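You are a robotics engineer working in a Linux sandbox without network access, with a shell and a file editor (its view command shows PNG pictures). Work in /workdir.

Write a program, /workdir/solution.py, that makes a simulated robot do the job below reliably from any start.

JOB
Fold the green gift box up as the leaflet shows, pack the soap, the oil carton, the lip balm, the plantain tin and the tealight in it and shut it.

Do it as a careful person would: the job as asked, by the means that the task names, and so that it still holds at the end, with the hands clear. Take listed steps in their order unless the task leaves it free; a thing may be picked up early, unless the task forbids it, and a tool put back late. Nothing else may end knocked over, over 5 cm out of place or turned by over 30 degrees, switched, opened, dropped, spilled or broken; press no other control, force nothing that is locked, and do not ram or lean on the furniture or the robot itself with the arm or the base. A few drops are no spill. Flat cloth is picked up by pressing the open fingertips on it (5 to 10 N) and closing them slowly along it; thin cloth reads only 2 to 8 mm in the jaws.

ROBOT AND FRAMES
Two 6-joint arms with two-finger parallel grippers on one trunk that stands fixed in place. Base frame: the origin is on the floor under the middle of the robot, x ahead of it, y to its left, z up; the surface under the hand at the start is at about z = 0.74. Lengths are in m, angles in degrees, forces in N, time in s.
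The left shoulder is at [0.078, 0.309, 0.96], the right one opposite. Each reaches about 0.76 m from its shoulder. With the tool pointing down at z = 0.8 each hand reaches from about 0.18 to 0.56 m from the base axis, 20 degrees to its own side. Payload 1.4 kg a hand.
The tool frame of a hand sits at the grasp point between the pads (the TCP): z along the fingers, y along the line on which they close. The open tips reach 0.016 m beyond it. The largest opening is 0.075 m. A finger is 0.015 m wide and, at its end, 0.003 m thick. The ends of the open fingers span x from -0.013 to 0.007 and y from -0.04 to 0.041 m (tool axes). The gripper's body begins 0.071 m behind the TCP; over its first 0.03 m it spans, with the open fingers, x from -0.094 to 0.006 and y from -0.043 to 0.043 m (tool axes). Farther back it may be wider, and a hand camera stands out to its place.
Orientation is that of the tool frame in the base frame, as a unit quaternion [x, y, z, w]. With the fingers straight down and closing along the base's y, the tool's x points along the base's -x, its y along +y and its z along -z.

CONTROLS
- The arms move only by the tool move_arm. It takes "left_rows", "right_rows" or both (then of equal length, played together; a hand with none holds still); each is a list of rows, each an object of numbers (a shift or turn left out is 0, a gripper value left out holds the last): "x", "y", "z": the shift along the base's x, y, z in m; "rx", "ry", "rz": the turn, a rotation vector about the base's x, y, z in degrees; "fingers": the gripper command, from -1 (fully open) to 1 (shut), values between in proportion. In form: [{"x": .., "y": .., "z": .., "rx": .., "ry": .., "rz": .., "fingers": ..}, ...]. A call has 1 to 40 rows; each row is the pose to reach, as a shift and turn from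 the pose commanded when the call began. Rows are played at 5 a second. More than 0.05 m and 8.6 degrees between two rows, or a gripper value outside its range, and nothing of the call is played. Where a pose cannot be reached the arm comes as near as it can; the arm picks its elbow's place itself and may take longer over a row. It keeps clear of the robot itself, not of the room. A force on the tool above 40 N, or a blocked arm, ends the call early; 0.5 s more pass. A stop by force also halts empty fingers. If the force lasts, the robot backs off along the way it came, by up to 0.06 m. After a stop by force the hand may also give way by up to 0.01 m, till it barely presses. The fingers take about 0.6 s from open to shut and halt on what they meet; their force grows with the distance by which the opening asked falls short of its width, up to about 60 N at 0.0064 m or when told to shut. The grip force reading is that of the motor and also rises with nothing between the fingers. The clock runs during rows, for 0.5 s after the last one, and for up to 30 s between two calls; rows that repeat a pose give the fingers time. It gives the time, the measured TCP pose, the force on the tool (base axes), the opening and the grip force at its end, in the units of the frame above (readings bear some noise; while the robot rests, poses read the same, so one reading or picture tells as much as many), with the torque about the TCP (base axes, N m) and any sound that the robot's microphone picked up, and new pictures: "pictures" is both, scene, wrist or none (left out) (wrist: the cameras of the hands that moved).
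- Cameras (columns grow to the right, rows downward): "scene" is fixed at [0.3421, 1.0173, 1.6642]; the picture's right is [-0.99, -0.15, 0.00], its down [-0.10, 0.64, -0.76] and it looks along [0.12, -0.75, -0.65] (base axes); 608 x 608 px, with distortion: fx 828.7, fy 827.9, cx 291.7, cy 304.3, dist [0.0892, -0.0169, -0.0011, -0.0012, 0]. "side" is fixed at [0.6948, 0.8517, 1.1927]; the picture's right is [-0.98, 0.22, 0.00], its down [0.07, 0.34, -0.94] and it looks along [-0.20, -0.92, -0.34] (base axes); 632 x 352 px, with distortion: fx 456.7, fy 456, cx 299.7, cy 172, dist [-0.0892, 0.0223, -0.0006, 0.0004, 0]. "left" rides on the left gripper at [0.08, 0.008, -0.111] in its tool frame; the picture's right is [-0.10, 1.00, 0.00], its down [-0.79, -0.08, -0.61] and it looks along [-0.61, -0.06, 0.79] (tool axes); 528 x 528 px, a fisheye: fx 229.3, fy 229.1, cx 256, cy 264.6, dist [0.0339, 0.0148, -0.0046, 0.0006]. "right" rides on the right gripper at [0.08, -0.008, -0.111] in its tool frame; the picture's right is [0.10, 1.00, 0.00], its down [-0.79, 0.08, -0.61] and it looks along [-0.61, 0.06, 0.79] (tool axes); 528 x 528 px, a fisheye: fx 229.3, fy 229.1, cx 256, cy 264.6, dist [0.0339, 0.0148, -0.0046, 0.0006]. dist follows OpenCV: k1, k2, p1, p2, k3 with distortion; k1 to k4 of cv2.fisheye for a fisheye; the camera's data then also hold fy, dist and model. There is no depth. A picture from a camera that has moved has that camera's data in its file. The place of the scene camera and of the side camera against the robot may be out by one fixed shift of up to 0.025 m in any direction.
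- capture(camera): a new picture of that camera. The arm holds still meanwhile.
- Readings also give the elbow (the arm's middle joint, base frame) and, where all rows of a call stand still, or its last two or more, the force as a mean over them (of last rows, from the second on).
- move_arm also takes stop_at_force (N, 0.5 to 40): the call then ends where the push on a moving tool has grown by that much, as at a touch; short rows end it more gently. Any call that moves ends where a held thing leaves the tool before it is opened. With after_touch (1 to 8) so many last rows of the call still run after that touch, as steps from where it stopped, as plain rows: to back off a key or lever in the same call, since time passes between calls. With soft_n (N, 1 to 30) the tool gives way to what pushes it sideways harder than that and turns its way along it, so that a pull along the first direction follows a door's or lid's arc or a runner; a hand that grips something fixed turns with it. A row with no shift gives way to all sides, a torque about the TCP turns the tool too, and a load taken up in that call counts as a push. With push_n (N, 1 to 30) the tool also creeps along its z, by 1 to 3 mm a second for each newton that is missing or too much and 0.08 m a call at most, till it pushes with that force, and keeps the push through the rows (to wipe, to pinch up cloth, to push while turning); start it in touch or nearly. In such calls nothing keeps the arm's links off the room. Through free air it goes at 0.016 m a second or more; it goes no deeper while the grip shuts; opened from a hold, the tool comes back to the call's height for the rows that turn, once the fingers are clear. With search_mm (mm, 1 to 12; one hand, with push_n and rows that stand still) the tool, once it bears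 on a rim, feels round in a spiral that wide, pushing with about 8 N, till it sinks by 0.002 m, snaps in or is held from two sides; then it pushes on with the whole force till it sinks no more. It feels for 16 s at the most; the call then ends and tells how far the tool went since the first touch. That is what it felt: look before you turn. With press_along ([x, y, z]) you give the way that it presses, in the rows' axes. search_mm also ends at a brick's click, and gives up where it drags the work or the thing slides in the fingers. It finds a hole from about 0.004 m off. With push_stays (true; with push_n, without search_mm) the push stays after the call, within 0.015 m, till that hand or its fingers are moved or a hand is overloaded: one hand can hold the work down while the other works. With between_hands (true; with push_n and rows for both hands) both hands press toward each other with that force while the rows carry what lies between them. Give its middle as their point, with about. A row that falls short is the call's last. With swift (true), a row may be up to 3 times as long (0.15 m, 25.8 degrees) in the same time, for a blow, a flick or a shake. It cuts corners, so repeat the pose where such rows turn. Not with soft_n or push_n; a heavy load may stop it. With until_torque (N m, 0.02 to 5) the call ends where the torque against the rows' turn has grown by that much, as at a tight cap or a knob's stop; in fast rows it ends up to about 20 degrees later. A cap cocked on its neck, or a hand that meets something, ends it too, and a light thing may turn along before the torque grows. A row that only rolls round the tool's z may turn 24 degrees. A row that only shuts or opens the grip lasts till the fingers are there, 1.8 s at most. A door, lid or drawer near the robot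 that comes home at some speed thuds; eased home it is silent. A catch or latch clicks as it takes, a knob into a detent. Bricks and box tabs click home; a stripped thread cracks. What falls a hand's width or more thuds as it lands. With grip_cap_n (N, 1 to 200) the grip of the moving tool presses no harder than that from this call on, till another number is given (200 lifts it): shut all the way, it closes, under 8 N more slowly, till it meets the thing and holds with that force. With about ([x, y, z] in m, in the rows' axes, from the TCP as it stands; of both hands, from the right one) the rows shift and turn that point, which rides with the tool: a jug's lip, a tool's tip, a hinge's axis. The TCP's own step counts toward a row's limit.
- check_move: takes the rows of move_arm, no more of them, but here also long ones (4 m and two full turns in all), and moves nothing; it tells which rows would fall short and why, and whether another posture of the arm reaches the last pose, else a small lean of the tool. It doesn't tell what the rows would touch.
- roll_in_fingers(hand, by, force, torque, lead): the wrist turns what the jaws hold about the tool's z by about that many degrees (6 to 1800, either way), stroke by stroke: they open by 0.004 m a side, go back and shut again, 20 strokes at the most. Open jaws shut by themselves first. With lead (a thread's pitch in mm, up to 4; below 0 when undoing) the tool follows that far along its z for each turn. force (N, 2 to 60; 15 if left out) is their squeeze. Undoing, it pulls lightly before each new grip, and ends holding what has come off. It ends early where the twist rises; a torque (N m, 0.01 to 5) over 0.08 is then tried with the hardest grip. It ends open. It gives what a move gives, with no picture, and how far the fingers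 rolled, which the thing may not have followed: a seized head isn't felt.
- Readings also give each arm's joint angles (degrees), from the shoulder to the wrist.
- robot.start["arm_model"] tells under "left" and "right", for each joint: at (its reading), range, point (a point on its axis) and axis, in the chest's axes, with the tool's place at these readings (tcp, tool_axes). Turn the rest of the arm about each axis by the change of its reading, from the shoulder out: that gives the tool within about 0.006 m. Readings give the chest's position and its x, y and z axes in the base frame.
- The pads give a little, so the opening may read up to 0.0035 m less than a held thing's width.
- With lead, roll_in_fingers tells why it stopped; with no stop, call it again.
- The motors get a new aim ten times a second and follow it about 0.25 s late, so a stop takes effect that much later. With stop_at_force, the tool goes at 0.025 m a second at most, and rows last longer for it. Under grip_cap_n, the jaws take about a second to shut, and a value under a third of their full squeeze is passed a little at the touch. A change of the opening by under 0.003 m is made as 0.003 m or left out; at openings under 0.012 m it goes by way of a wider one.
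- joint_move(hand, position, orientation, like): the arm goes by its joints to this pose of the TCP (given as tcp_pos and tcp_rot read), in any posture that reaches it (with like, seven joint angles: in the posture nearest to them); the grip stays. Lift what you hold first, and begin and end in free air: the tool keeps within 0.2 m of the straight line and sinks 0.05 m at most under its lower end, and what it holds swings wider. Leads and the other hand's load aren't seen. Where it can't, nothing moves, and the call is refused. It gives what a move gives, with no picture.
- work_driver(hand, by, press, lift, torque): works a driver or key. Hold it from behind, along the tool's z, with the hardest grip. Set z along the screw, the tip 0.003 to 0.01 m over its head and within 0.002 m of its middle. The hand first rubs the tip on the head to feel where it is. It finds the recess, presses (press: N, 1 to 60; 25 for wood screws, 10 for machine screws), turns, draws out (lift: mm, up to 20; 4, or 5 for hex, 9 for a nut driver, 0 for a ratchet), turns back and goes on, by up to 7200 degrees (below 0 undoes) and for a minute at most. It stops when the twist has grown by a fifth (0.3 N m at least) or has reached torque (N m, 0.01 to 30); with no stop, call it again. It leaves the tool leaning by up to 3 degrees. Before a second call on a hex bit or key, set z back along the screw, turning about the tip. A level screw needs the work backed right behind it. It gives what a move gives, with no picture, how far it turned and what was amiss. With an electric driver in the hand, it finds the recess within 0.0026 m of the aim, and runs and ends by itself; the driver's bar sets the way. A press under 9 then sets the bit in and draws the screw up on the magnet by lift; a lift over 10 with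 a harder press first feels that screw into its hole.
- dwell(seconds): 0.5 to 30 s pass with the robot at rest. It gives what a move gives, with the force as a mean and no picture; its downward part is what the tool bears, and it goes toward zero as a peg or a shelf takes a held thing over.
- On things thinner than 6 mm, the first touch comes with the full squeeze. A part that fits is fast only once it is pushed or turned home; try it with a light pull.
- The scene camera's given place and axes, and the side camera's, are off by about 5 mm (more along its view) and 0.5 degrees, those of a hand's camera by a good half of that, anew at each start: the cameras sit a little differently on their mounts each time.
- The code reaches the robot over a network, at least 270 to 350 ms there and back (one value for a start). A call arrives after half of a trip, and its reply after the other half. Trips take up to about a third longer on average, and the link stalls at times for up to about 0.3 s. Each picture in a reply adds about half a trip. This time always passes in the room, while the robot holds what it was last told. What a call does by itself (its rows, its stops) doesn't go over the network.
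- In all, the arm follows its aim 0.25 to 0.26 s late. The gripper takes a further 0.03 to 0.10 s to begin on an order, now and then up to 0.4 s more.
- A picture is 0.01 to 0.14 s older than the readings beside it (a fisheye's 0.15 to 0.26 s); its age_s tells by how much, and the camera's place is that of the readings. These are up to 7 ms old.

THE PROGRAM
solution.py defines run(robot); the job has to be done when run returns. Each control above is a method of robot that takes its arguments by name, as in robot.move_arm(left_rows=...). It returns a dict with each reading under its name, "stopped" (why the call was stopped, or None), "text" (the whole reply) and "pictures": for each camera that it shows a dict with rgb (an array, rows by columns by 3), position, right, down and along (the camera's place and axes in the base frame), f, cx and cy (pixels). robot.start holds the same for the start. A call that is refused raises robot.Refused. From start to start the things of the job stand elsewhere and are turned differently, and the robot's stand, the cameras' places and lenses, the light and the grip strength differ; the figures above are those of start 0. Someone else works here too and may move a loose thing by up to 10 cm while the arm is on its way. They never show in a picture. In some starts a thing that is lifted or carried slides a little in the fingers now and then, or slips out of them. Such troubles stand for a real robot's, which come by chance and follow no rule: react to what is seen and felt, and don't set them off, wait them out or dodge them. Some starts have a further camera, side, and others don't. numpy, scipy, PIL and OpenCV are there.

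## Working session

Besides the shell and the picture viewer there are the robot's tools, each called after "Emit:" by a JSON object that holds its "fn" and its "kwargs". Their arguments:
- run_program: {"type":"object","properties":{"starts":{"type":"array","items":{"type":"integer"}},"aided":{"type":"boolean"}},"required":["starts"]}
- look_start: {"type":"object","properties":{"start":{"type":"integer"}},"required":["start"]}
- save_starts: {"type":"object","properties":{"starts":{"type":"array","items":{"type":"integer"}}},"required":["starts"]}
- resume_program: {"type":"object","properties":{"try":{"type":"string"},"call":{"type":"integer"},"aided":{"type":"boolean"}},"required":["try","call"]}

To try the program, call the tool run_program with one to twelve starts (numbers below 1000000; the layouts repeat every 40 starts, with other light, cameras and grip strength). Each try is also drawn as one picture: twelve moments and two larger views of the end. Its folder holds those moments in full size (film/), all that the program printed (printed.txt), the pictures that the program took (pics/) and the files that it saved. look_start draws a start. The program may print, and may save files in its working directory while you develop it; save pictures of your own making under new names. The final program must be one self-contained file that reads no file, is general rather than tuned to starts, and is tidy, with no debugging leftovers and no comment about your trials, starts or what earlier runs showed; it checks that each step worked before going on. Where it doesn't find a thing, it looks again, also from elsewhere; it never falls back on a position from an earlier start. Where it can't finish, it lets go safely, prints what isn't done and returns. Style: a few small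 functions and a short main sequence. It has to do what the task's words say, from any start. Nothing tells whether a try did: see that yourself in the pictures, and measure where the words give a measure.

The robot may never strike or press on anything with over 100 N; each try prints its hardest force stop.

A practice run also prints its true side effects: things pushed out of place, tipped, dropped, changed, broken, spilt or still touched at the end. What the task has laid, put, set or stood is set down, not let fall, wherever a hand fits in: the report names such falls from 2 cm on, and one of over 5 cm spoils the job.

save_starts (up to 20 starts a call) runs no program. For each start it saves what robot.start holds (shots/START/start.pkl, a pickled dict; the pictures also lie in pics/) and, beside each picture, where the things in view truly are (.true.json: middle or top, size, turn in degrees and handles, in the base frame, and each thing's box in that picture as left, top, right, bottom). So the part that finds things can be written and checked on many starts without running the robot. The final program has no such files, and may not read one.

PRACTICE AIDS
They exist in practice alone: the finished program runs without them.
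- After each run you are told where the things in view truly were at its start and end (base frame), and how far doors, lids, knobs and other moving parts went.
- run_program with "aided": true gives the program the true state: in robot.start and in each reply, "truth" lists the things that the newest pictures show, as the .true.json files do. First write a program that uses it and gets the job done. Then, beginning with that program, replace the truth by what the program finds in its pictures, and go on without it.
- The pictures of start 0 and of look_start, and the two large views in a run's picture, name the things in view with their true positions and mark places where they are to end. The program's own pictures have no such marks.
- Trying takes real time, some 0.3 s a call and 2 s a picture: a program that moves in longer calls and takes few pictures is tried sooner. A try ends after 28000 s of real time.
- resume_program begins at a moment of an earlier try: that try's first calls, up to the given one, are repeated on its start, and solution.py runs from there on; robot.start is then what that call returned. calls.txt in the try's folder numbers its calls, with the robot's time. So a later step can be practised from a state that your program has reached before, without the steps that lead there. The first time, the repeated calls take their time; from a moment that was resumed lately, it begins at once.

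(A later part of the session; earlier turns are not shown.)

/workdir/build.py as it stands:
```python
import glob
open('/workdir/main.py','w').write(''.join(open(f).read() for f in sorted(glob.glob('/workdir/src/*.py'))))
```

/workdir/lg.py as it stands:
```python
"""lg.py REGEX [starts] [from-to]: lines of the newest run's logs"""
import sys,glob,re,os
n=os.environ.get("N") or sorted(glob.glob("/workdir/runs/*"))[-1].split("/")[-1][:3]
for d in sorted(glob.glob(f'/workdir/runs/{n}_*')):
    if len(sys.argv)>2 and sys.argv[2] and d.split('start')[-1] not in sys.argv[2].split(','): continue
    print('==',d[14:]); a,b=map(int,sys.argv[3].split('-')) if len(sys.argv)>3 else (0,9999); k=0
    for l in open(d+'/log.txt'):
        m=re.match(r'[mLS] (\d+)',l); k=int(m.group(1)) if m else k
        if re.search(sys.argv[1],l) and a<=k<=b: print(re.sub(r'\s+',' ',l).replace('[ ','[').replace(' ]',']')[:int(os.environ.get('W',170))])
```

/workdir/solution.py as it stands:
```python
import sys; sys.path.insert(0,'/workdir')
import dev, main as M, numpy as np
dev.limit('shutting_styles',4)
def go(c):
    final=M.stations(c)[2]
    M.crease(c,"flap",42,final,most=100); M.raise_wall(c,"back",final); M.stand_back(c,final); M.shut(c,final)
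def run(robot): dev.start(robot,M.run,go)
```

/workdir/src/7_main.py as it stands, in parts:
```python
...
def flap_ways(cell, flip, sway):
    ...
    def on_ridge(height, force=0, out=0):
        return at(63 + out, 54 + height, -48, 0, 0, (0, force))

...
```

```bash
cd /workdir; W=170 python3 lg.py '^[SKPXBLw]|wall|guide|swing_|lower|tuck|shut|stand' | tail -90
```

```text
== 081_start34
L 615 approach<next_stroke r [213, 218] d[1.7 -2.6 0.4] err [0.5 -0.6 1.2 -0.2 1.6 1.1] BAD top:83/86 fs:93/89 
L 625 stroke<next_stroke r [220, 197] d[0.9 -2.3 -0.1] err [0.4 -0.4 1.1 -0.4 1.6 0.9] BAD top:81/86 fs:93/89 
K flap r lean45 sway0 0->4 true 4 
L 635 stroke<next_stroke r [218, 189] d[0.9 -2.5 0.4] err [0.4 -0.5 1.1 -0.4 1.5 0.9] BAD top:80/86 fs:93/89 
K flap r lean45 sway0 4->7 true 8 
L 645 stroke<next_stroke r [219, 177] d[1.1 -2.3 -0.1] err [0.2 -0.5 1.1 -0.3 1.5 0.9] BAD top:80/86 
K flap r lean45 sway0 7->23 true 25 
L 655 stroke<next_stroke r [210, 150] d[1. -3. 0.1] err [0.1 -0.4 0.9 -0.2 1.4 0.7] BAD top:79/86 fs:93/89 
K flap r lean45 sway0 23->35 true 36 
L 665 stroke<next_stroke r [208, 145] d[1.2 -3.2 0.2] err [0.1 -0.4 0.9 -0.2 1.5 0.7] BAD top:78/86 fs:93/89 
K flap r lean45 sway0 35->34 true 36 
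L 669 approach<next_stroke r [206, 159] d[1.1 -3. 0.2] err [-0.2 -0.7 1.1 0. 1.4 0.7] BAD top:77/86 fs:93/89 fbe:83/80 
L 679 stroke<next_stroke r [203, 175] d[1. -2.6 0.1] err [0. -0.5 1.2 -0.1 1.4 0.7] BAD top:76/86 fs:93/89 fbe:83/80 
K flap r lean45 sway10 34->56 true 56 
S 680 t1482 crease flap box(401 42 -1) nw=84 nbe=80 flap=56 ns=89 fw=92 fbe=80 top=86 fs=89 
L 685 approach<slide l [215, 138] d[0.7 -1.7 0.2] err [-0.4 0.5 -0.3 -0.5 0.2 -0.1] BAD top:76/86 
L 692 slide<run_step l [219, 162] d[0.4 -1.3 0.5] err [-0.5 0.6 -0.2 -0.6 0.3 0.] BAD top:76/86 
S 693 t1508 slide [400 0 0] box(398 4 0) nw=84 nbe=80 flap=56 ns=90 fw=92 fbe=80 top=86 fs=89 front=89 inner=93 
P 25 (1, [-1, 0, 62], (-40, 0)) 
L 698 approach<pin l [214, 132] d[0.7 -1.2 0.4] err [-0.2 0.5 -0.2 -0.4 0.6 0.] BAD top:76/86 nfe:83/90 fs:93/89 fw:97/92 nfe=90 
L 703 approach<swing_panel r [213, 220] d[0.8 -1.3 0.5] err [0.1 -0.8 0.9 0. 1.4 0.8] BAD top:77/86 nfe:84/90 fs:93/89 fw:97/92 
m 704 t1536 move<swing_panel r (-4 -247 18) e(4 -2 1) w2 g19 
m 705 t1542 move<swing_panel r (-4 -125 177) e(4 -6 3) w2 g19 lid=33 nbe=86 flap=6 back=45 
m 706 t1546 move<swing_panel r (2 -232 154) e(-2 1 2) w30 g0 lid=18 nbe=82 flap=33 back=18 
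L 709 raise_wall<run_step r [195, 172] d[0.9 -1.5 0.5] err [0.4 -0.6 1.1 -0.1 1.4 0.9] BAD top:76/87 back:10/18 lid:31/18 flap:23/33 nfe:84/90 fw:96/92 
S 713 t1562 raise_wall back box(398 4 0) nw=84 lid=18 nbe=82 flap=33 back=18 ns=89 fw=92 fbe=82 top=87 fs=89 front=89 inner=92 nfe=90 
L 717 approach<swing_lid l [157, 186] d[0.6 -1.5 0.6] err [-0. 0.5 -0.6 -0.3 0.5 -0.] BAD top:76/87 back:10/18 lid:30/18 flap:23/33 nfe:85/90 
m 718 t1571 move<swing_lid l (-5 63 64) e(5 -0 2) w0 g42 
m 719 t1573 settle<swing_lid l (3 63 66) e(-3 -0 0) w0 g42 
m 720 t1575 move<swing_lid l (-3 67 46) e(3 -4 8) w0 g42 
m 722 t1581 move<swing_lid r (-10 -186 22) e(10 0 0) w0 g44 
m 723 t1582 move<guide r (-3 -174 35) e(3 1 2) w32 g0 lid=20 back=22 
m 724 t1584 move<guide r (-3 -163 48) e(4 2 5) w70 g0 box(398 4 1) tilt2 lid=28 back=25 
m 725 t1586 move<guide r (-2 -130 73) e(5 2 3) w70 g0 tilt4 lid=36 back=40 
m 726 t1588 move<guide r (0 -86 87) e(4 -1 -2) w64 g0 tilt6 nbe=88 back=63 fbe=88 
m 727 t1590 move<guide r (-3 -49 80) e(7 -4 -5) w70 g0 tilt6 back=85 
m 729 t1601 move<stand_back r (3 -251 104) e(-3 1 0) w64 g0 tilt4 lid=19 
L 733 stand_back<run_step - [158] d[1. -2.6 -0.6] err BAD top:76/87 back:36/41 lid:25/17 flap:24/33 nfe:85/90 fs:93/89 
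L 737 approach<swing_lid l [164, 176] d[0.1 -1.6 -0.3] err [-0.1 0.5 -0.8 -0.2 0.5 0.2] BAD top:76/87 back:36/41 lid:25/17 flap:24/33 nfe:86/90 fs:93/89 
m 738 t1622 move<swing_lid l (-5 65 64) e(5 -2 2) w0 g41 
m 739 t1623 settle<swing_lid l (2 62 65) e(-2 1 1) w0 g41 
m 740 t1625 move<swing_lid l (-4 65 47) e(4 -2 7) w0 g41 
m 742 t1631 move<swing_lid r (-8 -186 44) e(8 1 1) w55 g0 
m 743 t1633 move<guide r (-3 -160 55) e(3 1 2) w70 g0 
m 744 t1635 move<guide r (-3 -135 70) e(5 -0 2) w70 g0 back=53 
m 745 t1636 move<guide r (-3 -109 79) e(6 -1 3) w67 g0 lid=22 nbe=88 back=65 
m 746 t1638 move<guide r (-1 -81 87) e(5 -3 -1) w67 g0 lid=26 back=77 fbe=89 
m 747 t1640 move<guide r (-3 -55 81) e(8 -4 -3) w70 g0 lid=29 back=88 
m 749 t1650 move<stand_back r (5 -251 103) e(-5 1 1) w64 g0 lid=19 
L 753 stand_back<run_step - [171] d[0.7 -1.9 -0.5] err BAD top:76/87 back:41/46 lid:26/18 flap:25/33 nfe:86/90 nbe:82/86 fs:93/89 
S 754 t1663 stand_back [400 0 0] box(399 3 1) nw=84 lid=18 nbe=86 flap=33 back=46 ns=89 fw=92 fbe=86 top=87 fs=89 front=89 inner=92 nfe=90 
X ain.py", line 1464, in shut| styles, right = swing_lid(cell, station), cell.arms[RIGHT]| ~~~~~~~~~^^^^^^^^^^^^^^^| File "/workdir/main.py", line 1400, in swing_lid| if 
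wall 254 
```

```bash
cd /workdir; sed -i "s/dev.limit('shutting_styles',4)/dev.limit('lower_lid',1)/" solution.py; sed -i 's/return at(63 + out, 54 + height, -48, 0, 0, (0, force))/return at(61 + out, 54 + height, -48, 0, 0, (-0.15 * force, force))/' src/7_main.py; python3 build.py
```

```text
(no output)
```

Emit:
{"fn": "resume_program", "kwargs": {"try": "074_start34", "call": 611, "aided": true}}

```text
start 34: the program ran to its end; ended at 1829 s after 223 calls; force stops 0; side effects: gift box roll is still touched; gift box back is still touched; gift box lid is still touched; picture: runs/082_start34/film.png
truly, at the start (base frame, m): green gift box middle [0.405, 0.019, 0.741], turned 167.0 degrees; soap middle [0.338, 0.381, 0.75], turned -9.0 degrees; green gift box inside top [0.405, 0.017, 0.743], turned 167.0 degrees; oil carton middle [0.383, -0.374, 0.751], turned -83.0 degrees; lip balm middle [0.336, -0.292, 0.751], turned 177.0 degrees; plantain tin middle [0.372, 0.285, 0.749], turned -25.0 degrees; tealight middle [0.435, 0.294, 0.748], turned -90.0 degrees; green gift box right back ear middle [0.262, -0.04, 0.741], turned to 0.0 degrees (shut 90.0, open 0.0); green gift box right lid wing middle [0.251, -0.13, 0.741], turned to 0.0 degrees (shut 90.0, open 0.0); green gift box right front ear middle [0.304, 0.138, 0.741], turned to -0.0 degrees (shut 90.0, open 0.0); green gift box back wall middle [0.384, -0.07, 0.741], turned to -0.0 degrees (shut 90.0, open 0.0); green gift box right side middle [0.282, 0.048, 0.741], turned to 0.0 degrees (shut 90.0, open 0.0); green gift box lid middle [0.364, -0.154, 0.741], turned to 0.0 degrees (shut 90.0, open 0.0); green gift box wall top middle [0.433, 0.134, 0.741], turned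 to -0.0 degrees (shut 90.0, open 0.0); green gift box front wall middle [0.426, 0.107, 0.741], turned to -0.0 degrees (shut 90.0, open 0.0); green gift box inner wall middle [0.439, 0.161, 0.741], turned to 0.0 degrees (shut 90.0, open 0.0)
truly, at the end (base frame, m): green gift box middle [0.406, 0.044, 0.741], turned 178.0 degrees; soap middle [0.338, 0.381, 0.75], turned -9.0 degrees; green gift box inside top [0.406, 0.042, 0.743], turned 178.0 degrees; oil carton middle [0.383, -0.374, 0.751], turned -83.0 degrees; lip balm middle [0.293, -0.359, 0.751], turned 178.0 degrees; plantain tin middle [0.372, 0.285, 0.749], turned -25.0 degrees; tealight middle [0.435, 0.294, 0.748], turned -90.0 degrees; green gift box wall top middle [0.408, 0.107, 0.79], turned to 92.2 degrees (shut 90.0, open 0.0); green gift box lid middle [0.406, 0.027, 0.824], turned to 58.6 degrees (shut 90.0, open 0.0); green gift box front wall middle [0.408, 0.11, 0.766], turned to 90.5 degrees (shut 90.0, open 0.0); green gift box back wall middle [0.404, -0.023, 0.766], turned to 88.0 degrees (shut 90.0, open 0.0); green gift box lid flap middle [0.407, 0.098, 0.864], turned to 17.4 degrees (shut 90.0, open 0.0); green gift box left back ear middle [0.478, -0.021, 0.766], turned to 89.5 degrees (shut 90.0, open 0.0); green gift box right back ear middle [0.33, -0.017, 0.766], turned to 89.5 degrees (shut 90.0, open 0.0); green gift box left lid wing middle [0.503, 0.037, 0.811], turned to 90.9 degrees (shut 90.0, open 0.0); green gift box right lid wing middle [0.308, 0.042, 0.811], turned to 87.4 degrees (shut 90.0, open 0.0)
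truly, parts that move: green gift box right back ear turns from 90 (shut) to 0 (open) degrees: 0 at the start, 0 to 90 on the way, 89.5 at the end; green gift box right lid wing turns from 90 (shut) to 0 (open) degrees: 0 at the start, 0 to 87.7 on the way, 87.4 at the end; green gift box right front ear turns from 90 (shut) to 0 (open) degrees: -0 at the start, -0 to 90.8 on the way, 90.6 at the end; green gift box back wall turns from 90 (shut) to 0 (open) degrees: -0 at the start, -0.1 to 90.5 on the way, 88 at the end; green gift box right side turns from 90 (shut) to 0 (open) degrees: 0 at the start, 0 to 90 on the way, 89.3 at the end; green gift box lid turns from 90 (shut) to 0 (open) degrees: 0 at the start, -0.1 to 91.4 on the way, 58.6 at the end; green gift box wall top turns from 90 (shut) to 0 (open) degrees: -0 at the start, -0 to 92.2 on the way, 92.2 at the end; green gift box front wall turns from 90 (shut) to 0 (open) degrees: -0 at the start, -0 to 90.5 on the way, 90.5 at the end
```

```bash
cd /workdir; W=170 python3 lg.py '^[SXBLw]|wall|guide|swing_|lower|tuck|shut|stand' | tail -n +16 | tail -90
```

```text
m 699 t1532 move<swing_panel r (-4 -127 174) e(4 -4 6) w2 g19 lid=41 nbe=84 flap=6 back=38 
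m 700 t1536 move<swing_panel r (2 -233 153) e(-2 1 2) w30 g0 nbe=82 flap=31 back=14 
L 703 raise_wall<run_step r [186, 187] d[1.2 -1.6 0.1] err [0. -1. 1.1 0.2 1.8 0.6] BAD top:77/87 back:29/14 lid:-2/41 flap:41/31 nfe:84/90 fw:98/92 
L 710 approach<pin l [201, 94] d[1.2 -1.5 -0.1] err [-0.3 0.6 -0.4 -0.5 0.2 0.] BAD top:78/87 back:29/14 lid:-2/19 flap:41/31 nfe:84/90 fw:98/92 
L 715 approach<swing_panel r [188, 120] d[0.5 -1.5 0.1] err [-0.1 -1.2 1.1 0.4 1.6 0.4] BAD top:77/87 back:28/14 lid:-1/19 flap:41/31 nfe:84/90 fw:98/92 
m 716 t1576 move<swing_panel r (-3 -226 95) e(3 -1 3) w2 g20 flap=36 
m 717 t1582 move<swing_panel r (-3 -114 182) e(3 -5 3) w2 g19 lid=36 nbe=86 flap=4 back=48 
m 718 t1587 move<swing_panel r (3 -239 151) e(-3 1 3) w30 g0 lid=19 nbe=82 flap=27 back=19 
L 721 raise_wall<run_step r [201, 131] d[0.9 -1.8 0.2] err [0.4 -0.7 1.1 -0.1 1.3 0.8] BAD top:77/87 lid:26/19 flap:13/27 nfe:84/90 fs:93/89 fw:96/92 
S 725 t1603 raise_wall back box(399 6 0) nw=84 lid=19 nbe=82 flap=27 back=19 ns=89 fw=92 fbe=82 top=87 fs=89 front=89 inner=92 nfe=90 
L 729 approach<swing_lid l [166, 181] d[0.6 -1.8 0.3] err [-0.1 0.5 -0.7 -0.4 0.4 0.] BAD top:77/87 lid:25/19 flap:13/27 nfe:85/90 
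m 730 t1612 move<swing_lid l (-3 62 64) e(3 -1 2) w0 g39 
m 731 t1613 settle<swing_lid l (-0 61 64) e(0 0 2) w0 g40 
m 732 t1615 move<swing_lid l (-4 63 47) e(4 -2 7) w0 g40 
m 734 t1621 move<swing_lid r (-7 -187 25) e(7 1 2) w5 g0 
m 735 t1623 move<guide r (-1 -175 38) e(1 2 2) w39 g0 back=23 
m 736 t1624 move<guide r (-2 -160 52) e(2 1 5) w70 g0 lid=34 back=27 
m 737 t1626 move<guide r (-2 -127 73) e(3 -0 4) w70 g0 back=47 
m 738 t1628 move<guide r (-1 -89 89) e(3 -2 -2) w67 g0 lid=40 nbe=88 back=63 
m 739 t1630 move<guide r (-3 -53 81) e(6 -5 -3) w70 g0 back=83 fbe=89 
m 741 t1640 move<stand_back r (5 -251 103) e(-5 0 2) w64 g0 lid=20 nbe=85 top=89 inner=90 
L 745 stand_back<run_step - [173] d[1. -2.3 0.1] err BAD top:77/89 inner:94/90 back:35/42 lid:31/20 flap:13/27 nfe:85/90 nbe:82/86 fs:93/89 
L 749 approach<swing_lid l [157, 176] d[0.4 -1.3 0.3] err [-0.1 0.5 -0.8 -0.3 0.5 0.1] BAD top:77/89 inner:94/90 back:36/42 lid:31/20 flap:13/27 nfe:86/90 nbe:82/86 
m 750 t1661 move<swing_lid l (-4 61 66) e(4 -0 0) w0 g44 
m 751 t1662 settle<swing_lid l (1 62 64) e(-1 -1 2) w0 g44 
m 752 t1664 move<swing_lid l (-3 64 46) e(3 -3 8) w0 g44 
m 754 t1670 move<swing_lid r (-8 -184 46) e(8 0 2) w63 g0 
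m 755 t1672 move<guide r (-3 -155 56) e(3 1 4) w70 g0 
m 756 t1673 move<guide r (-2 -131 71) e(3 2 3) w70 g0 back=54 
m 757 t1675 move<guide r (-2 -101 82) e(5 -1 2) w66 g0 lid=26 nbe=88 back=67 
m 758 t1677 move<guide r (-2 -74 84) e(6 -2 -1) w66 g0 lid=30 back=78 fbe=89 
m 759 t1678 move<guide r (-2 -47 78) e(6 -6 -4) w69 g0 lid=35 back=90 
m 761 t1689 move<stand_back r (6 -251 102) e(-6 1 2) w66 g0 lid=21 
L 765 stand_back<run_step - [172] d[0.9 -2.3 0.3] err BAD top:77/90 inner:94/89 back:39/47 lid:32/21 flap:14/27 nfe:86/90 nbe:82/86 fs:93/89 fbe:82/86 
S 766 t1702 stand_back [400 0 0] box(399 5 0) nw=84 lid=21 nbe=86 flap=27 back=47 ns=89 fw=92 fbe=86 top=90 fs=89 front=89 inner=89 nfe=90 
L 770 approach<swing_lid l [148, 174] d[0.5 -1.5 0.4] err [-0. 0.5 -0.9 -0.1 0.5 0.2] BAD top:77/90 inner:94/89 back:40/47 lid:32/21 flap:14/27 nfe:86/90 nbe:81/86 fs:93/
m 771 t1711 move<swing_lid l (-5 62 65) e(5 -1 1) w0 g44 
m 772 t1712 settle<swing_lid l (1 60 65) e(-1 1 1) w0 g44 
m 773 t1715 move<swing_lid l (-3 62 47) e(3 -1 7) w0 g44 
m 775 t1721 move<swing_lid r (-7 -182 50) e(7 2 3) w70 g0 
m 776 t1723 move<guide r (-3 -148 61) e(3 1 3) w70 g0 
m 777 t1724 move<guide r (-2 -124 74) e(3 1 3) w70 g0 back=58 
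m 778 t1726 move<guide r (-1 -97 83) e(4 -1 1) w67 g0 lid=24 back=70 
m 779 t1727 move<guide r (-3 -70 85) e(6 -3 -3) w67 g0 lid=28 back=81 fbe=89 
m 780 t1729 move<guide r (-2 -46 77) e(6 -6 -5) w70 g0 lid=34 back=90 
m 781 t1730 move<guide r (-3 -44 75) e(3 -5 -3) w70 g0 lid=37 nbe=90 
m 782 t1732 move<guide r (-3 -39 72) e(4 -7 -6) w70 g0 lid=46 
m 783 t1733 move<lower_lid r (-2 -42 67) e(2 -2 0) w70 g1 lid=48 
m 784 t1736 move<lower_lid l (3 113 127) e(-3 -2 2) w0 g44 
m 785 t1738 move<lower_lid r (1 -34 65) e(-1 -6 -3) w67 g0 box(401 13 1) nw=87 lid=54 
L 788 lower_lid<shut l [174, 152] d[1.2 -0.7 0.8] err [-0.4 0.2 -0.6 -0.1 0.4 0.4] BAD top:77/91 inner:94/89 ns:93/89 nfe:87/90 nbe:81/90 fs:93/89 fbe:82/90 
m 789 t1743 move<tuck_flap l (-4 61 137) e(4 0 1) w0 g43 
m 790 t1744 settle<tuck_flap l (2 62 138) e(-2 -1 0) w0 g44 
m 791 t1746 move<tuck_flap r (-5 -54 60) e(1 3 6) w67 g0 
m 792 t1747 move<guide l (-1 52 127) e(1 1 -1) w0 g43 flap=38 
m 793 t1748 move<tuck_flap r (-6 -48 63) e(2 -2 2) w67 g0 
m 794 t1750 move<guide l (-2 55 120) e(2 6 -4) w0 g44 
m 795 t1751 move<tuck_flap r (-6 -37 66) e(2 -11 -5) w67 g0 box(401 16 1) 
m 796 t1753 move<guide l (-3 68 88) e(4 10 -5) w0 g44 lid=70 
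m 797 t1754 move<tuck_flap r (-12 -34 61) e(8 -14 -1) w67 g0 
m 798 t1755 move<guide l (-5 67 77) e(8 13 -5) w0 g44 box(399 13 1) lid=75 
m 799 t1756 move<tuck_flap r (-13 -33 60) e(9 -14 -1) w67 g0 
m 800 t1757 move<guide l (-5 65 70) e(11 14 -6) w0 g44 lid=78 
m 801 t1758 move<tuck_flap r (-13 -33 60) e(10 -14 -1) w67 g1 
m 802 t1760 move<guide l (-1 61 68) e(9 16 -8) w0 g44 box(400 12 0) lid=81 
m 803 t1761 move<tuck_flap r (-14 -32 59) e(10 -15 -1) w67 g1 
m 804 t1762 move<guide l (1 61 65) e(8 19 -9) w0 g44 box(400 13 -1) 
m 805 t1763 move<tuck_flap r (-15 -30 58) e(12 -16 -2) w67 g1 
m 806 t1765 move<guide l (0 64 57) e(8 21 -10) w0 g44 box(398 15 -1) lid=85 
m 807 t1766 move<tuck_flap r (-17 -26 57) e(13 -19 -2) w67 g1 
m 808 t1767 move<guide l (0 66 57) e(7 24 -15) w0 g44 flap=34 
m 809 t1768 move<tuck_flap r (-15 -29 45) e(12 -16 8) w67 g0 box(398 17 -1) flap=30 
m 810 t1770 move<tuck_flap l (-2 55 57) e(2 4 -8) w0 g44 lid=90 flap=13 back=88 
m 811 t1771 move<tuck_flap r (-14 -38 44) e(11 -7 8) w67 g2 box(398 14 -1) 
m 812 t1774 move<tuck_flap l (1 103 105) e(-1 1 -0) w0 g44 
m 813 t1776 move<shut r (-14 -39 45) e(10 -6 3) w64 g2 flap=1 
m 815 t1790 move<shut r (-6 -40 108) e(2 6 7) w75 g0 box(406 43 -2) nw=85 lid=58 nbe=87 flap=17 back=59 
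L 819 shut<run_step l [160, 173] d[-0.1 -1.9 0.3] err [0.1 0.3 -0.8 -0. 0.4 0.3] BAD top:77/91 inner:94/88 lid:51/55 flap:40/17 nbe:81/87 nw:88/85 fbe:83/89 
L 824 approach<swing_lid l [157, 172] d[-0.5 -1.9 0.1] err [-0. 0.3 -0.9 -0.1 0.5 0.3] BAD top:77/91 inner:94/88 flap:40/17 nbe:81/87 fbe:83/89 
m 825 t1811 move<swing_lid l (-4 62 64) e(4 -1 2) w0 g43 
m 826 t1812 settle<swing_lid l (-2 61 64) e(2 0 2) w0 g44 
m 827 t1814 move<swing_lid l (-6 62 47) e(6 -1 7) w0 g44 back=52 
m 829 t1820 move<swing_lid r (-7 -131 83) e(7 -0 2) w70 g0 
m 830 t1822 move<guide r (-3 -94 77) e(3 -0 1) w59 g0 
m 831 t1824 move<guide r (-1 -76 79) e(3 -2 -0) w59 g0 back=60 
m 832 t1825 move<guide r (-2 -66 77) e(4 3 -3) w59 g0 lid=61 back=63 
m 833 t1827 move<guide r (-2 -44 76) e(5 -4 -10) w63 g0 lid=55 nbe=89 back=88 top=92 inner=87 
m 834 t1828 move<guide r (5 -35 66) e(-1 -7 -8) w68 g0 lid=58 
X e "/workdir/main.py", line 905, in run_step| step(cell, *what)| ~~~~^^^^^^^^^^^^^| File "/workdir/main.py", line 1466, in shut| lower_lid(cell, on_lid, flap_ways(cell, 
wall 433 
```

```bash
cd /workdir; cat src/5_fold.py
```

```text
# ---------------------------------------------------------------- folding

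# How far a panel reaches from its crease, how far from the crease's middle it may be worked, the tool's leans.
SIZES = {"side": (47.6, 40, (45, 36)), "wing": (40, 8, (45, 36)), "flap": (37.4, 60, (45, 36)),
         "top": (54, 20, (55, 46))}
# The panel that is pinched to lead a wall up, the crease before it, where, how far that opens, and the force.
LEADS = {"front": ("inner", "top", 148, 36, 5), "back": ("flap", "flap", -258, 12, 2)}
FLOOR_SPOTS = {"front": [(-50, -30), (0, -30), (50, -30)], "back": [(-40, 0), (0, 0), (40, 0), (0, 15)]}


def approach(arm, way):
    """Goes to a way above the work and looks from there whether the box is still where it was."""
    planned = arm.cell.spot
    arm.travel(way)
    arm.cell.look(arm)
    if (abs(arm.cell.spot - planned) > [25, 25, 8]).any():
        raise Blocked("the box has moved")


def until(done, tries, complaint):
    """Makes a step repeat till it is done. After a mishap the hands back off first."""
    def repeated(step):
        def run_step(cell, *what):
            for _ in range(tries):
                if done(cell, *what):
                    return
                try:
                    step(cell, *what)
                except Blocked:
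                    cell.back_off()
            if not done(cell, *what):
                raise Failed(complaint.format(*what))
        return run_step
    return repeated


def attempts(what, count, done):
    """Counts tries at a step until it is done."""
    for k in range(count):
        if done():
            return
        yield k
    if not done():
        raise Failed(what)


def pin(cell, hold, force):
    """Sets the shut fingers on the blank and presses it down."""
    arm, (spot, R) = cell.arms[hold.hand], hold.style
    approach(arm, pointing(carry(cell.box(), [*spot, 80]), R))
    arm.move(*[pointing(carry(cell.box(), [*spot, CARD + z]), R, press) for z, press in
               ((30, 0), (20, 0), (12, 0), (7, 0), (3, 0), (0, 0), (0, 2), (0, 5), (0, 9), (0, force))])


def fold_of(cell, name):
    """A panel's angle; two creases that bend as one are taken together."""
    return cell.angles[name] + cell.angles.get({"top": "inner", "back": "lid"}.get(name), 0)


def is_flat(cell, name):
    return fold_of(cell, name) < 9


def strokes(cell, name):
    """The stances for the next stroke at a panel, best first."""
    panel, (length, span, leans), options = PANELS[name], SIZES[name.split()[-1]], []
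    for (hand, flip, sway), aside, lean in product(stances(), np.linspace(-span, span, 5 if span > 30 else 3), leans):
        spot = panel.hinge + rz(panel.out)[:2, 1] * aside
        at = in_plane(cell.box(), spot, panel.out, flip, sway)
        if is_flat(cell, name):
            ways = [at(-16, CARD, min(lean, 45), OPEN), *[at(length + 6, z, -9, length + 16, OUTER) for z in (0, 20)]]
        else:
            ways = [at(-0.7 * length, CARD, a, width) for a, width in ((lean, OPEN), (lean, 15), (0, OPEN))]
        if carry(ways[0].pose, TIP)[0] > cell.table_edge:
            options.append(Option(hand, ways + [at(-25, 65, 0, OPEN)],
                                  0.2 * abs(sway) + 0.06 * abs(aside) + 0.9 * (leans[0] - lean),
                                  ((tuple(spot), panel.out, flip, sway), lean)))
    return ranked(options, obstacles(cell, [name]))


def prise(arm, at, length, lean):
    """Starts a flat panel: one fingertip pins the blank, the other nips the panel's edge and tips it up."""
    width, edge = length + 16, length - 3
    level, anchor = -atan(CARD, width), edge - width
    arm.move(*[at(length + 6, z, -9, width, OUTER) for z in (20, 8)], step=12)
    arm.settle()
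    arm.move(*[at(length + 6, z, -9, width, OUTER, outer=(0, press)) for z, press in ((4, 0), (0, 0), (0, 3))],
             *[at(x, 0, -9, width, OUTER, outer=(-2, 3)) for x in (length + 3, length, edge)],
             *[at(edge, 0, a, width, OUTER, outer=(0, 3)) for a in (-6, level)],
             at(edge, 0, level, width, OUTER, (0, 9.5), (0, 13)))
    arm.way = arm.way._replace(width=0)
    arm.move(at(anchor, CARD, level, width, INNER, (0, 9.5), (0, 13), ask=0), wait=1, cap=8)
    arm.move(at(anchor, CARD, level, width, inner=(0, 17), ask=0),
             *[at(anchor, CARD, a, width - 2, inner=(0, 17), ask=0) for a in np.linspace(level, lean, 8)[1:]],
             turn=8, wait=1, cap=8)
    arm.way = arm.way._replace(width=arm.width())
    return anchor, lean


def set_anchor(arm, at, anchor, width, height):
    arm.move(*[at(anchor + out, z, 0, width) for out, z in ((9, height + 20), (9, height + 10), (9, 13), (0, 11))], step=12)
    arm.settle()
    arm.move(at(anchor, 7, 0, width), *[at(anchor, CARD, 0, width, inner=(0, press)) for press in (0, 2, 19)])


def squash(arm, at, length, angle, lean, most):
    """Bends a started panel to most: one fingertip pins the blank, the other finger rolls the panel over."""
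    height, inset = length * sin(angle), min(69 - length * cos(angle), 0.9 * length)
    hold = 10 if most > 155 and angle > 30 else 0.5
    set_anchor(arm, at, -inset, min(OPEN, inset + length * cos(angle) + 12), height)
    path = []
    for a in np.linspace(0, lean, 8):
        ahead = min(np.degrees(np.arcsin(min((height + inset * sin(a)) / length, 1))), most - a)
        path.append((a, inset * cos(a) + length * cos(ahead) - 3))
        if a + ahead >= most:
            break
    else:
        while -length * cos(most) > inset + (length * sin(most) - CARD / 2) * sin(a) / cos(a) - 1:
            most -= 1
        path += [(a, width) for width in np.linspace(path[-1][1], (inset * sin(most) + CARD / 2) / sin(most - a), 7)[1:]]
    arm.move(*[at(-inset, CARD, a, width, inner=(0, 19)) for a, width in path], turn=8, wait=2, cap=10)
    arm.cell.call("dwell", seconds=hold)
    return -inset, a


def stroke(arm, name, at, lean, most):
    """Bends a panel further, lets go and looks how it stays."""
    cell, length = arm.cell, SIZES[name.split()[-1]][0]
    try:
        if is_flat(cell, name):
            anchor, lean = prise(arm, at, length, min(lean, 45))
        else:
            anchor, lean = squash(arm, at, length, fold_of(cell, name), lean, most)
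        arm.move(at(anchor, CARD, lean, OPEN, inner=(0, 12)), at(anchor, CARD, lean - 8, OPEN, inner=(0, 4)),
                 at(anchor, 8, 0.45 * lean, OPEN), at(anchor, 20, 0.2 * lean, OPEN), turn=8)
    except Blocked:
        arm.move(arm.way._replace(width=OPEN))
    arm.move(at(-25, length + 20, 0, OPEN), turn=8)
    cell.look(arm, {name: ANY_ANGLE}, *[{ear: range(-30, 7, 3)} for ear in PANELS if PANELS[ear].parent == name and "ear" in ear.split()])


def crease(cell, name, rest, station, most=165):
    """Creases a panel with one hand until it stays at rest or more; a stance that fails thrice is changed."""
    used = []

    @until(lambda cell: fold_of(cell, name) >= rest, 18, f"the {name} is not creased")
    def next_stroke(cell):
        found = strokes(cell, name)
        if handles(cell) and (not found or found[0][0] < 18):
            slide(cell, station)
            found = strokes(cell, name)
        if not found:
            raise Failed(f"the {name} is out of reach")
        keys = [(is_flat(cell, name), option.hand, *option.style) for _, option, _ in found]
        key = keys[np.argmax([score - 5 * (used.count(key) // 3) for (score, _, _), key in zip(found, keys)])]
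        arm, stance, lean = cell.arms[key[1]], *key[2:]
        above = in_plane(cell.box(), *stance)(-25, 70, 0, OPEN)
        if (abs(between(arm.way.pose, above.pose)) > [40, 40, 40, 5, 5, 8]).any():
            cell.arms[-arm.hand].park()
            approach(arm, above)
        used.append(key)
        stroke(arm, name, in_plane(cell.box(), *stance), lean,
               min(165, most + 8 * sum(not was_flat for was_flat, *_ in used[:-1])))

    next_stroke(cell)


def handles(cell):
    return [side for side in ("near side", "far side") if cell.angles[side] > 55]


def slide_way(cell, spot, style, height, width):
    side, flip, sway = style
    at = in_plane(on_table(*spot), PANELS[side].hinge, PANELS[side].out, flip, sway)
    return at(15 * cos(cell.angles[side]), height, 0, width, 0)


@until(lambda cell, goal: (abs(cell.spot - goal) < [10, 15, 4]).all(), 5, "the box cannot be slid into reach")
def slide(cell, goal):
    """Takes the box by a raised side and slides it to a goal."""
    found = ranked(Option(hand, [slide_way(cell, spot, style, z, 30) for z in (25, 80) for spot in (cell.spot, goal)],
                          0.3 * abs(sway), style)
                   for side in handles(cell)
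                   for hand, flip, sway in stances(range(-20, 21, 10)) for style in [(side, flip, sway)])
    if not found:
        raise Failed("the box is out of reach")
    arm, style = cell.arms[found[0][1].hand], found[0][1].style
    cell.arms[-arm.hand].park()
    approach(arm, slide_way(cell, cell.spot, style, 75, 40))
    arm.move(*[slide_way(cell, cell.spot, style, 22, width) for width in (40, 12, 0)], step=12, wait=1, cap=45)
    arm.move(slide_way(cell, goal, style, 24, 0), step=8, turn=3, wait=1, cap=45)
    arm.settle(cap=45)
    arm.move(*[slide_way(cell, goal, style, z, width) for z, width in ((23, 15), (23, 30), (75, 40))], step=12)
    cell.spot = np.array(goal, float)
    cell.look(arm)


def work_with_hold(cell, options, spots, force, what):
    """Pins the blank at one of some spots for the best option that allows it. Returns the working arm and its style."""
    cell.park()
    _, work, hold = best_pair(cell, options, spots)
    if not work:
        raise Failed(f"the {what} is out of reach")
    pin(cell, hold, force)
    return cell.arms[work.hand], work.style


def swing_options(ways, styles):
    return [Option(hand, [*down[:2], *swing[::-3], up[-1]], cost, style)
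            for cost, style in styles for down, swing, up in [ways(*style)] for hand in NAME]


def swing_panel(cell, ways, styles, spots, force, what):
    """Pinches a panel and swings it while the other hand pins the blank. Returns the arm and whether it held on."""
    arm, style = work_with_hold(cell, swing_options(ways, styles), spots, force, what)
    approach(arm, ways(*style)[0][0])
    down, swing, up = ways(*style)
    arm.move(*down[1:], step=12, wait=1, cap=15)
    arm.move(*swing, step=15, turn=8, wait=8, cap=15)
    held = arm.width() > 1.2
    arm.move(*up, step=12, turn=8, cap=15)
    return arm, held


def ear_ways(cell, name, flip, skew, start):
    """The ways to pinch an ear from above, to swing it well past square, and to let it go."""
    side = PANELS[name].parent
    u, v = np.sign(PANELS[name].hinge) * (abs(np.array(PANELS[name].hinge)) + [28, 36])
    grasp = on_panel(cell.box(), name, (u, v), PANELS[side].out + 180 + skew, flip)

    def at(angle, width=0, back=0):
        return grasp({name: angle, side: 84}, width, back)

    offset = (grasp(cell.angles, 0).pose - at(start).pose)[:3, 3]
    down = [Way(pose(share * offset) @ at(start, 0, back).pose, width)
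            for share, width, back in ((1, 55, 45), (1, 55, 0), (0.6, 25, 0), (0, 12, 0), (0, 0, 0))]
    return down, [at(a) for a in np.linspace(start, 150, 12)[1:]], [at(120), at(100, 4), at(90, 20), at(90, 20, 45)]


@until(lambda cell, name, station: cell.angles[name] >= 68, 4, "the {} is not turned in")
def turn_ear(cell, name, station):
    slide(cell, station)
    styles = [(0.2 * abs(skew) + 0.3 * turned, (flip, skew, cell.angles[name] + turned))
              for flip, skew, turned in product((1, -1), range(-20, 21, 10), (0, 10, 20, 30))]
    spots = list(product((-50, 0, 50), (-140, -180) if "front" in name else (105, 140)))
    arm, held = swing_panel(cell, partial(ear_ways, cell, name), styles, spots, 14, name)
    cell.look(arm, {name: range(74, 91, 2) if held else ANY_ANGLE})
    cell.park()


def lead_ways(cell, wall, flip, sway, most):
    """The ways to pinch the raised end of the front or the back, to lead its wall up by it, and to let it go."""
    end, joint, v, opened, force = LEADS[wall]
    grasp = on_panel(cell.box(), end, (0, v), PANELS[end].out + 180 + sway, flip)
    start, bent = cell.angles[wall], fold_of(cell, joint)

    def at(angle, bent, share=0, width=0, away=0):
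        way = grasp({wall: angle, joint: bent, "lid": cell.angles["lid"] + (angle - start) / 8}, width, away)
        lift = cell.box()[:3, :3] @ [0, -np.sign(v) * sin(angle), cos(angle)]
        return way._replace(load=push(way.pose[:3, :3] @ [0, 0, 40], share * force * lift))

    rest, stays = 0.6 * (most - 14), (bent + opened) / 2 + 5
    return ([at(start, bent, 0, width, away) for width, away in ((40, 45), (40, 0), (12, 0), (0, 0))],
            [at(start + k * (most - start), bent + k * (opened - bent), 0.3 + 0.7 * k) for k in np.linspace(0, 1, 9)[1:]],
            [at(most - 15, opened + 10, 0.5), at(rest, stays), at(rest, stays, 0, 30), at(rest, stays, 0, 30, 45)])


@until(lambda cell, wall, station: fold_of(cell, wall) >= 27, 3, "the {} wall is not up")
def raise_wall(cell, wall, station):
    slide(cell, station)
    styles = [(0.3 * abs(sway) + 0.4 * (70 - most), (flip, sway, most))
              for flip, sway, most in product((1, -1), range(-20, 21, 10), (70, 62))]
    arm, _ = swing_panel(cell, partial(lead_ways, cell, wall), styles, FLOOR_SPOTS[wall], 18, f"{wall} wall")
    if wall == "front":
        cell.look(arm, {"front": range(0, 61, 5), "top": range(35, 81, 5)})
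    else:
        cell.look(arm, {"back": range(0, 61, 4), "lid": range(-8, 33, 5)}, {"flap": ANY_ANGLE})
    cell.park()


def roll_ways(cell, u, flip, sway):
    """Ways that push the front wall up from outside, and ways that roll the inner wall over it."""
    at = in_plane(cell.box(), (u, 0), 90, flip, sway)

    def raising(angle, force=0, out=0, width=74):
        v = 66.5 + 36 * cos(angle) + CARD / 2 * sin(angle) + out
        z = CARD / 2 * (1 - cos(angle)) + 36 * sin(angle)
        return at(v, z, -54, width, OUTER, outer=(-force * sin(angle), -0.5 * force * cos(angle)))

    def rolling(angle, inward=0, down=0, squeeze=0):
        top, height = np.interp(angle, [0, 105, 180], [0, 98, 98]), np.interp(angle, [100, 135, 165], [36, 24, 14])
        v = 66.5 - 6.9 * sin(top) - 37 * sin(angle) + CARD / 2 * cos(angle) - 67.9
        z = 50.4 + 6.9 * cos(top) + 37 * cos(angle) + CARD / 2 * sin(angle) - height
        return at(67.9, height, -atan(z, -v), np.hypot(v, z) - squeeze, OUTER, outer=(-inward, down))

    return at, raising, rolling


def roll_options(cell):
    return [Option(hand, [raising(35, out=20), raising(90), rolling(95), rolling(150)],
                   0.4 * abs(sway) + 0.1 * abs(u), (u, flip, sway))
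            for (hand, flip, sway), u in product(stances(range(-20, 21, 10)), (-20, 0, 20))
            for _, raising, rolling in [roll_ways(cell, u, flip, sway)]]


@until(lambda cell: cell.angles["inner"] > 70, 4, "the front wall is not locked")
def lock_front(cell):
    """Rolls the front wall over the ears and squeezes it till its tabs click into the floor."""
    arm, style = work_with_hold(cell, roll_options(cell), FLOOR_SPOTS["front"], 18, "front wall")
    start, cell.heard = cell.angles["front"], ""
    approach(arm, backed(roll_ways(cell, *style)[1](start, out=16), 55))
    at, raising, rolling = roll_ways(cell, *style)
    arm.move(raising(start, out=16), step=10)
    arm.settle()
    with suppress(Blocked):
        arm.guide(*[raising(angle, force) for angle, force in ((45, 1), (56, 3), (66, 4), (75, 5), (83, 6)) if angle > start],
                  raising(88, 6), raising(90, 6, width=55), rolling(62, 6), rolling(78, 6, 1), rolling(92, 5, 3),
                  rolling(104, 3, 5), rolling(116, 2, 6, 1), rolling(128, 3, 6, 1), rolling(140, 4, 6, 1),
                  rolling(150, 4, 5, 1), rolling(160, 3, 4, 1), cap=30)
        arm.move(at(68, 14, 0, 20, OUTER, outer=(0, 3), ask=0), wait=4, cap=45)
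        arm.move(*[at(68, 14, -a, width, OUTER, outer=(0, 3), ask=0) for a, width in ((5, 20), (10, 19), (5, 12), (0, 10))],
                 turn=3, wait=3, cap=45)
    arm.move(at(78, 14, 0, 30, OUTER), wait=2)
    arm.move(at(78, 30, 0, 60, OUTER), at(78, 85, -20, 74, OUTER), step=15)
    if "click" in cell.heard:
        cell.angles.update(front=90, top=85, inner=95)
        cell.look(arm)
    else:
        cell.look(arm, {"front": range(35, 95, 6), "top": (65, 85), "inner": range(0, 70, 11)})
    cell.park()
```

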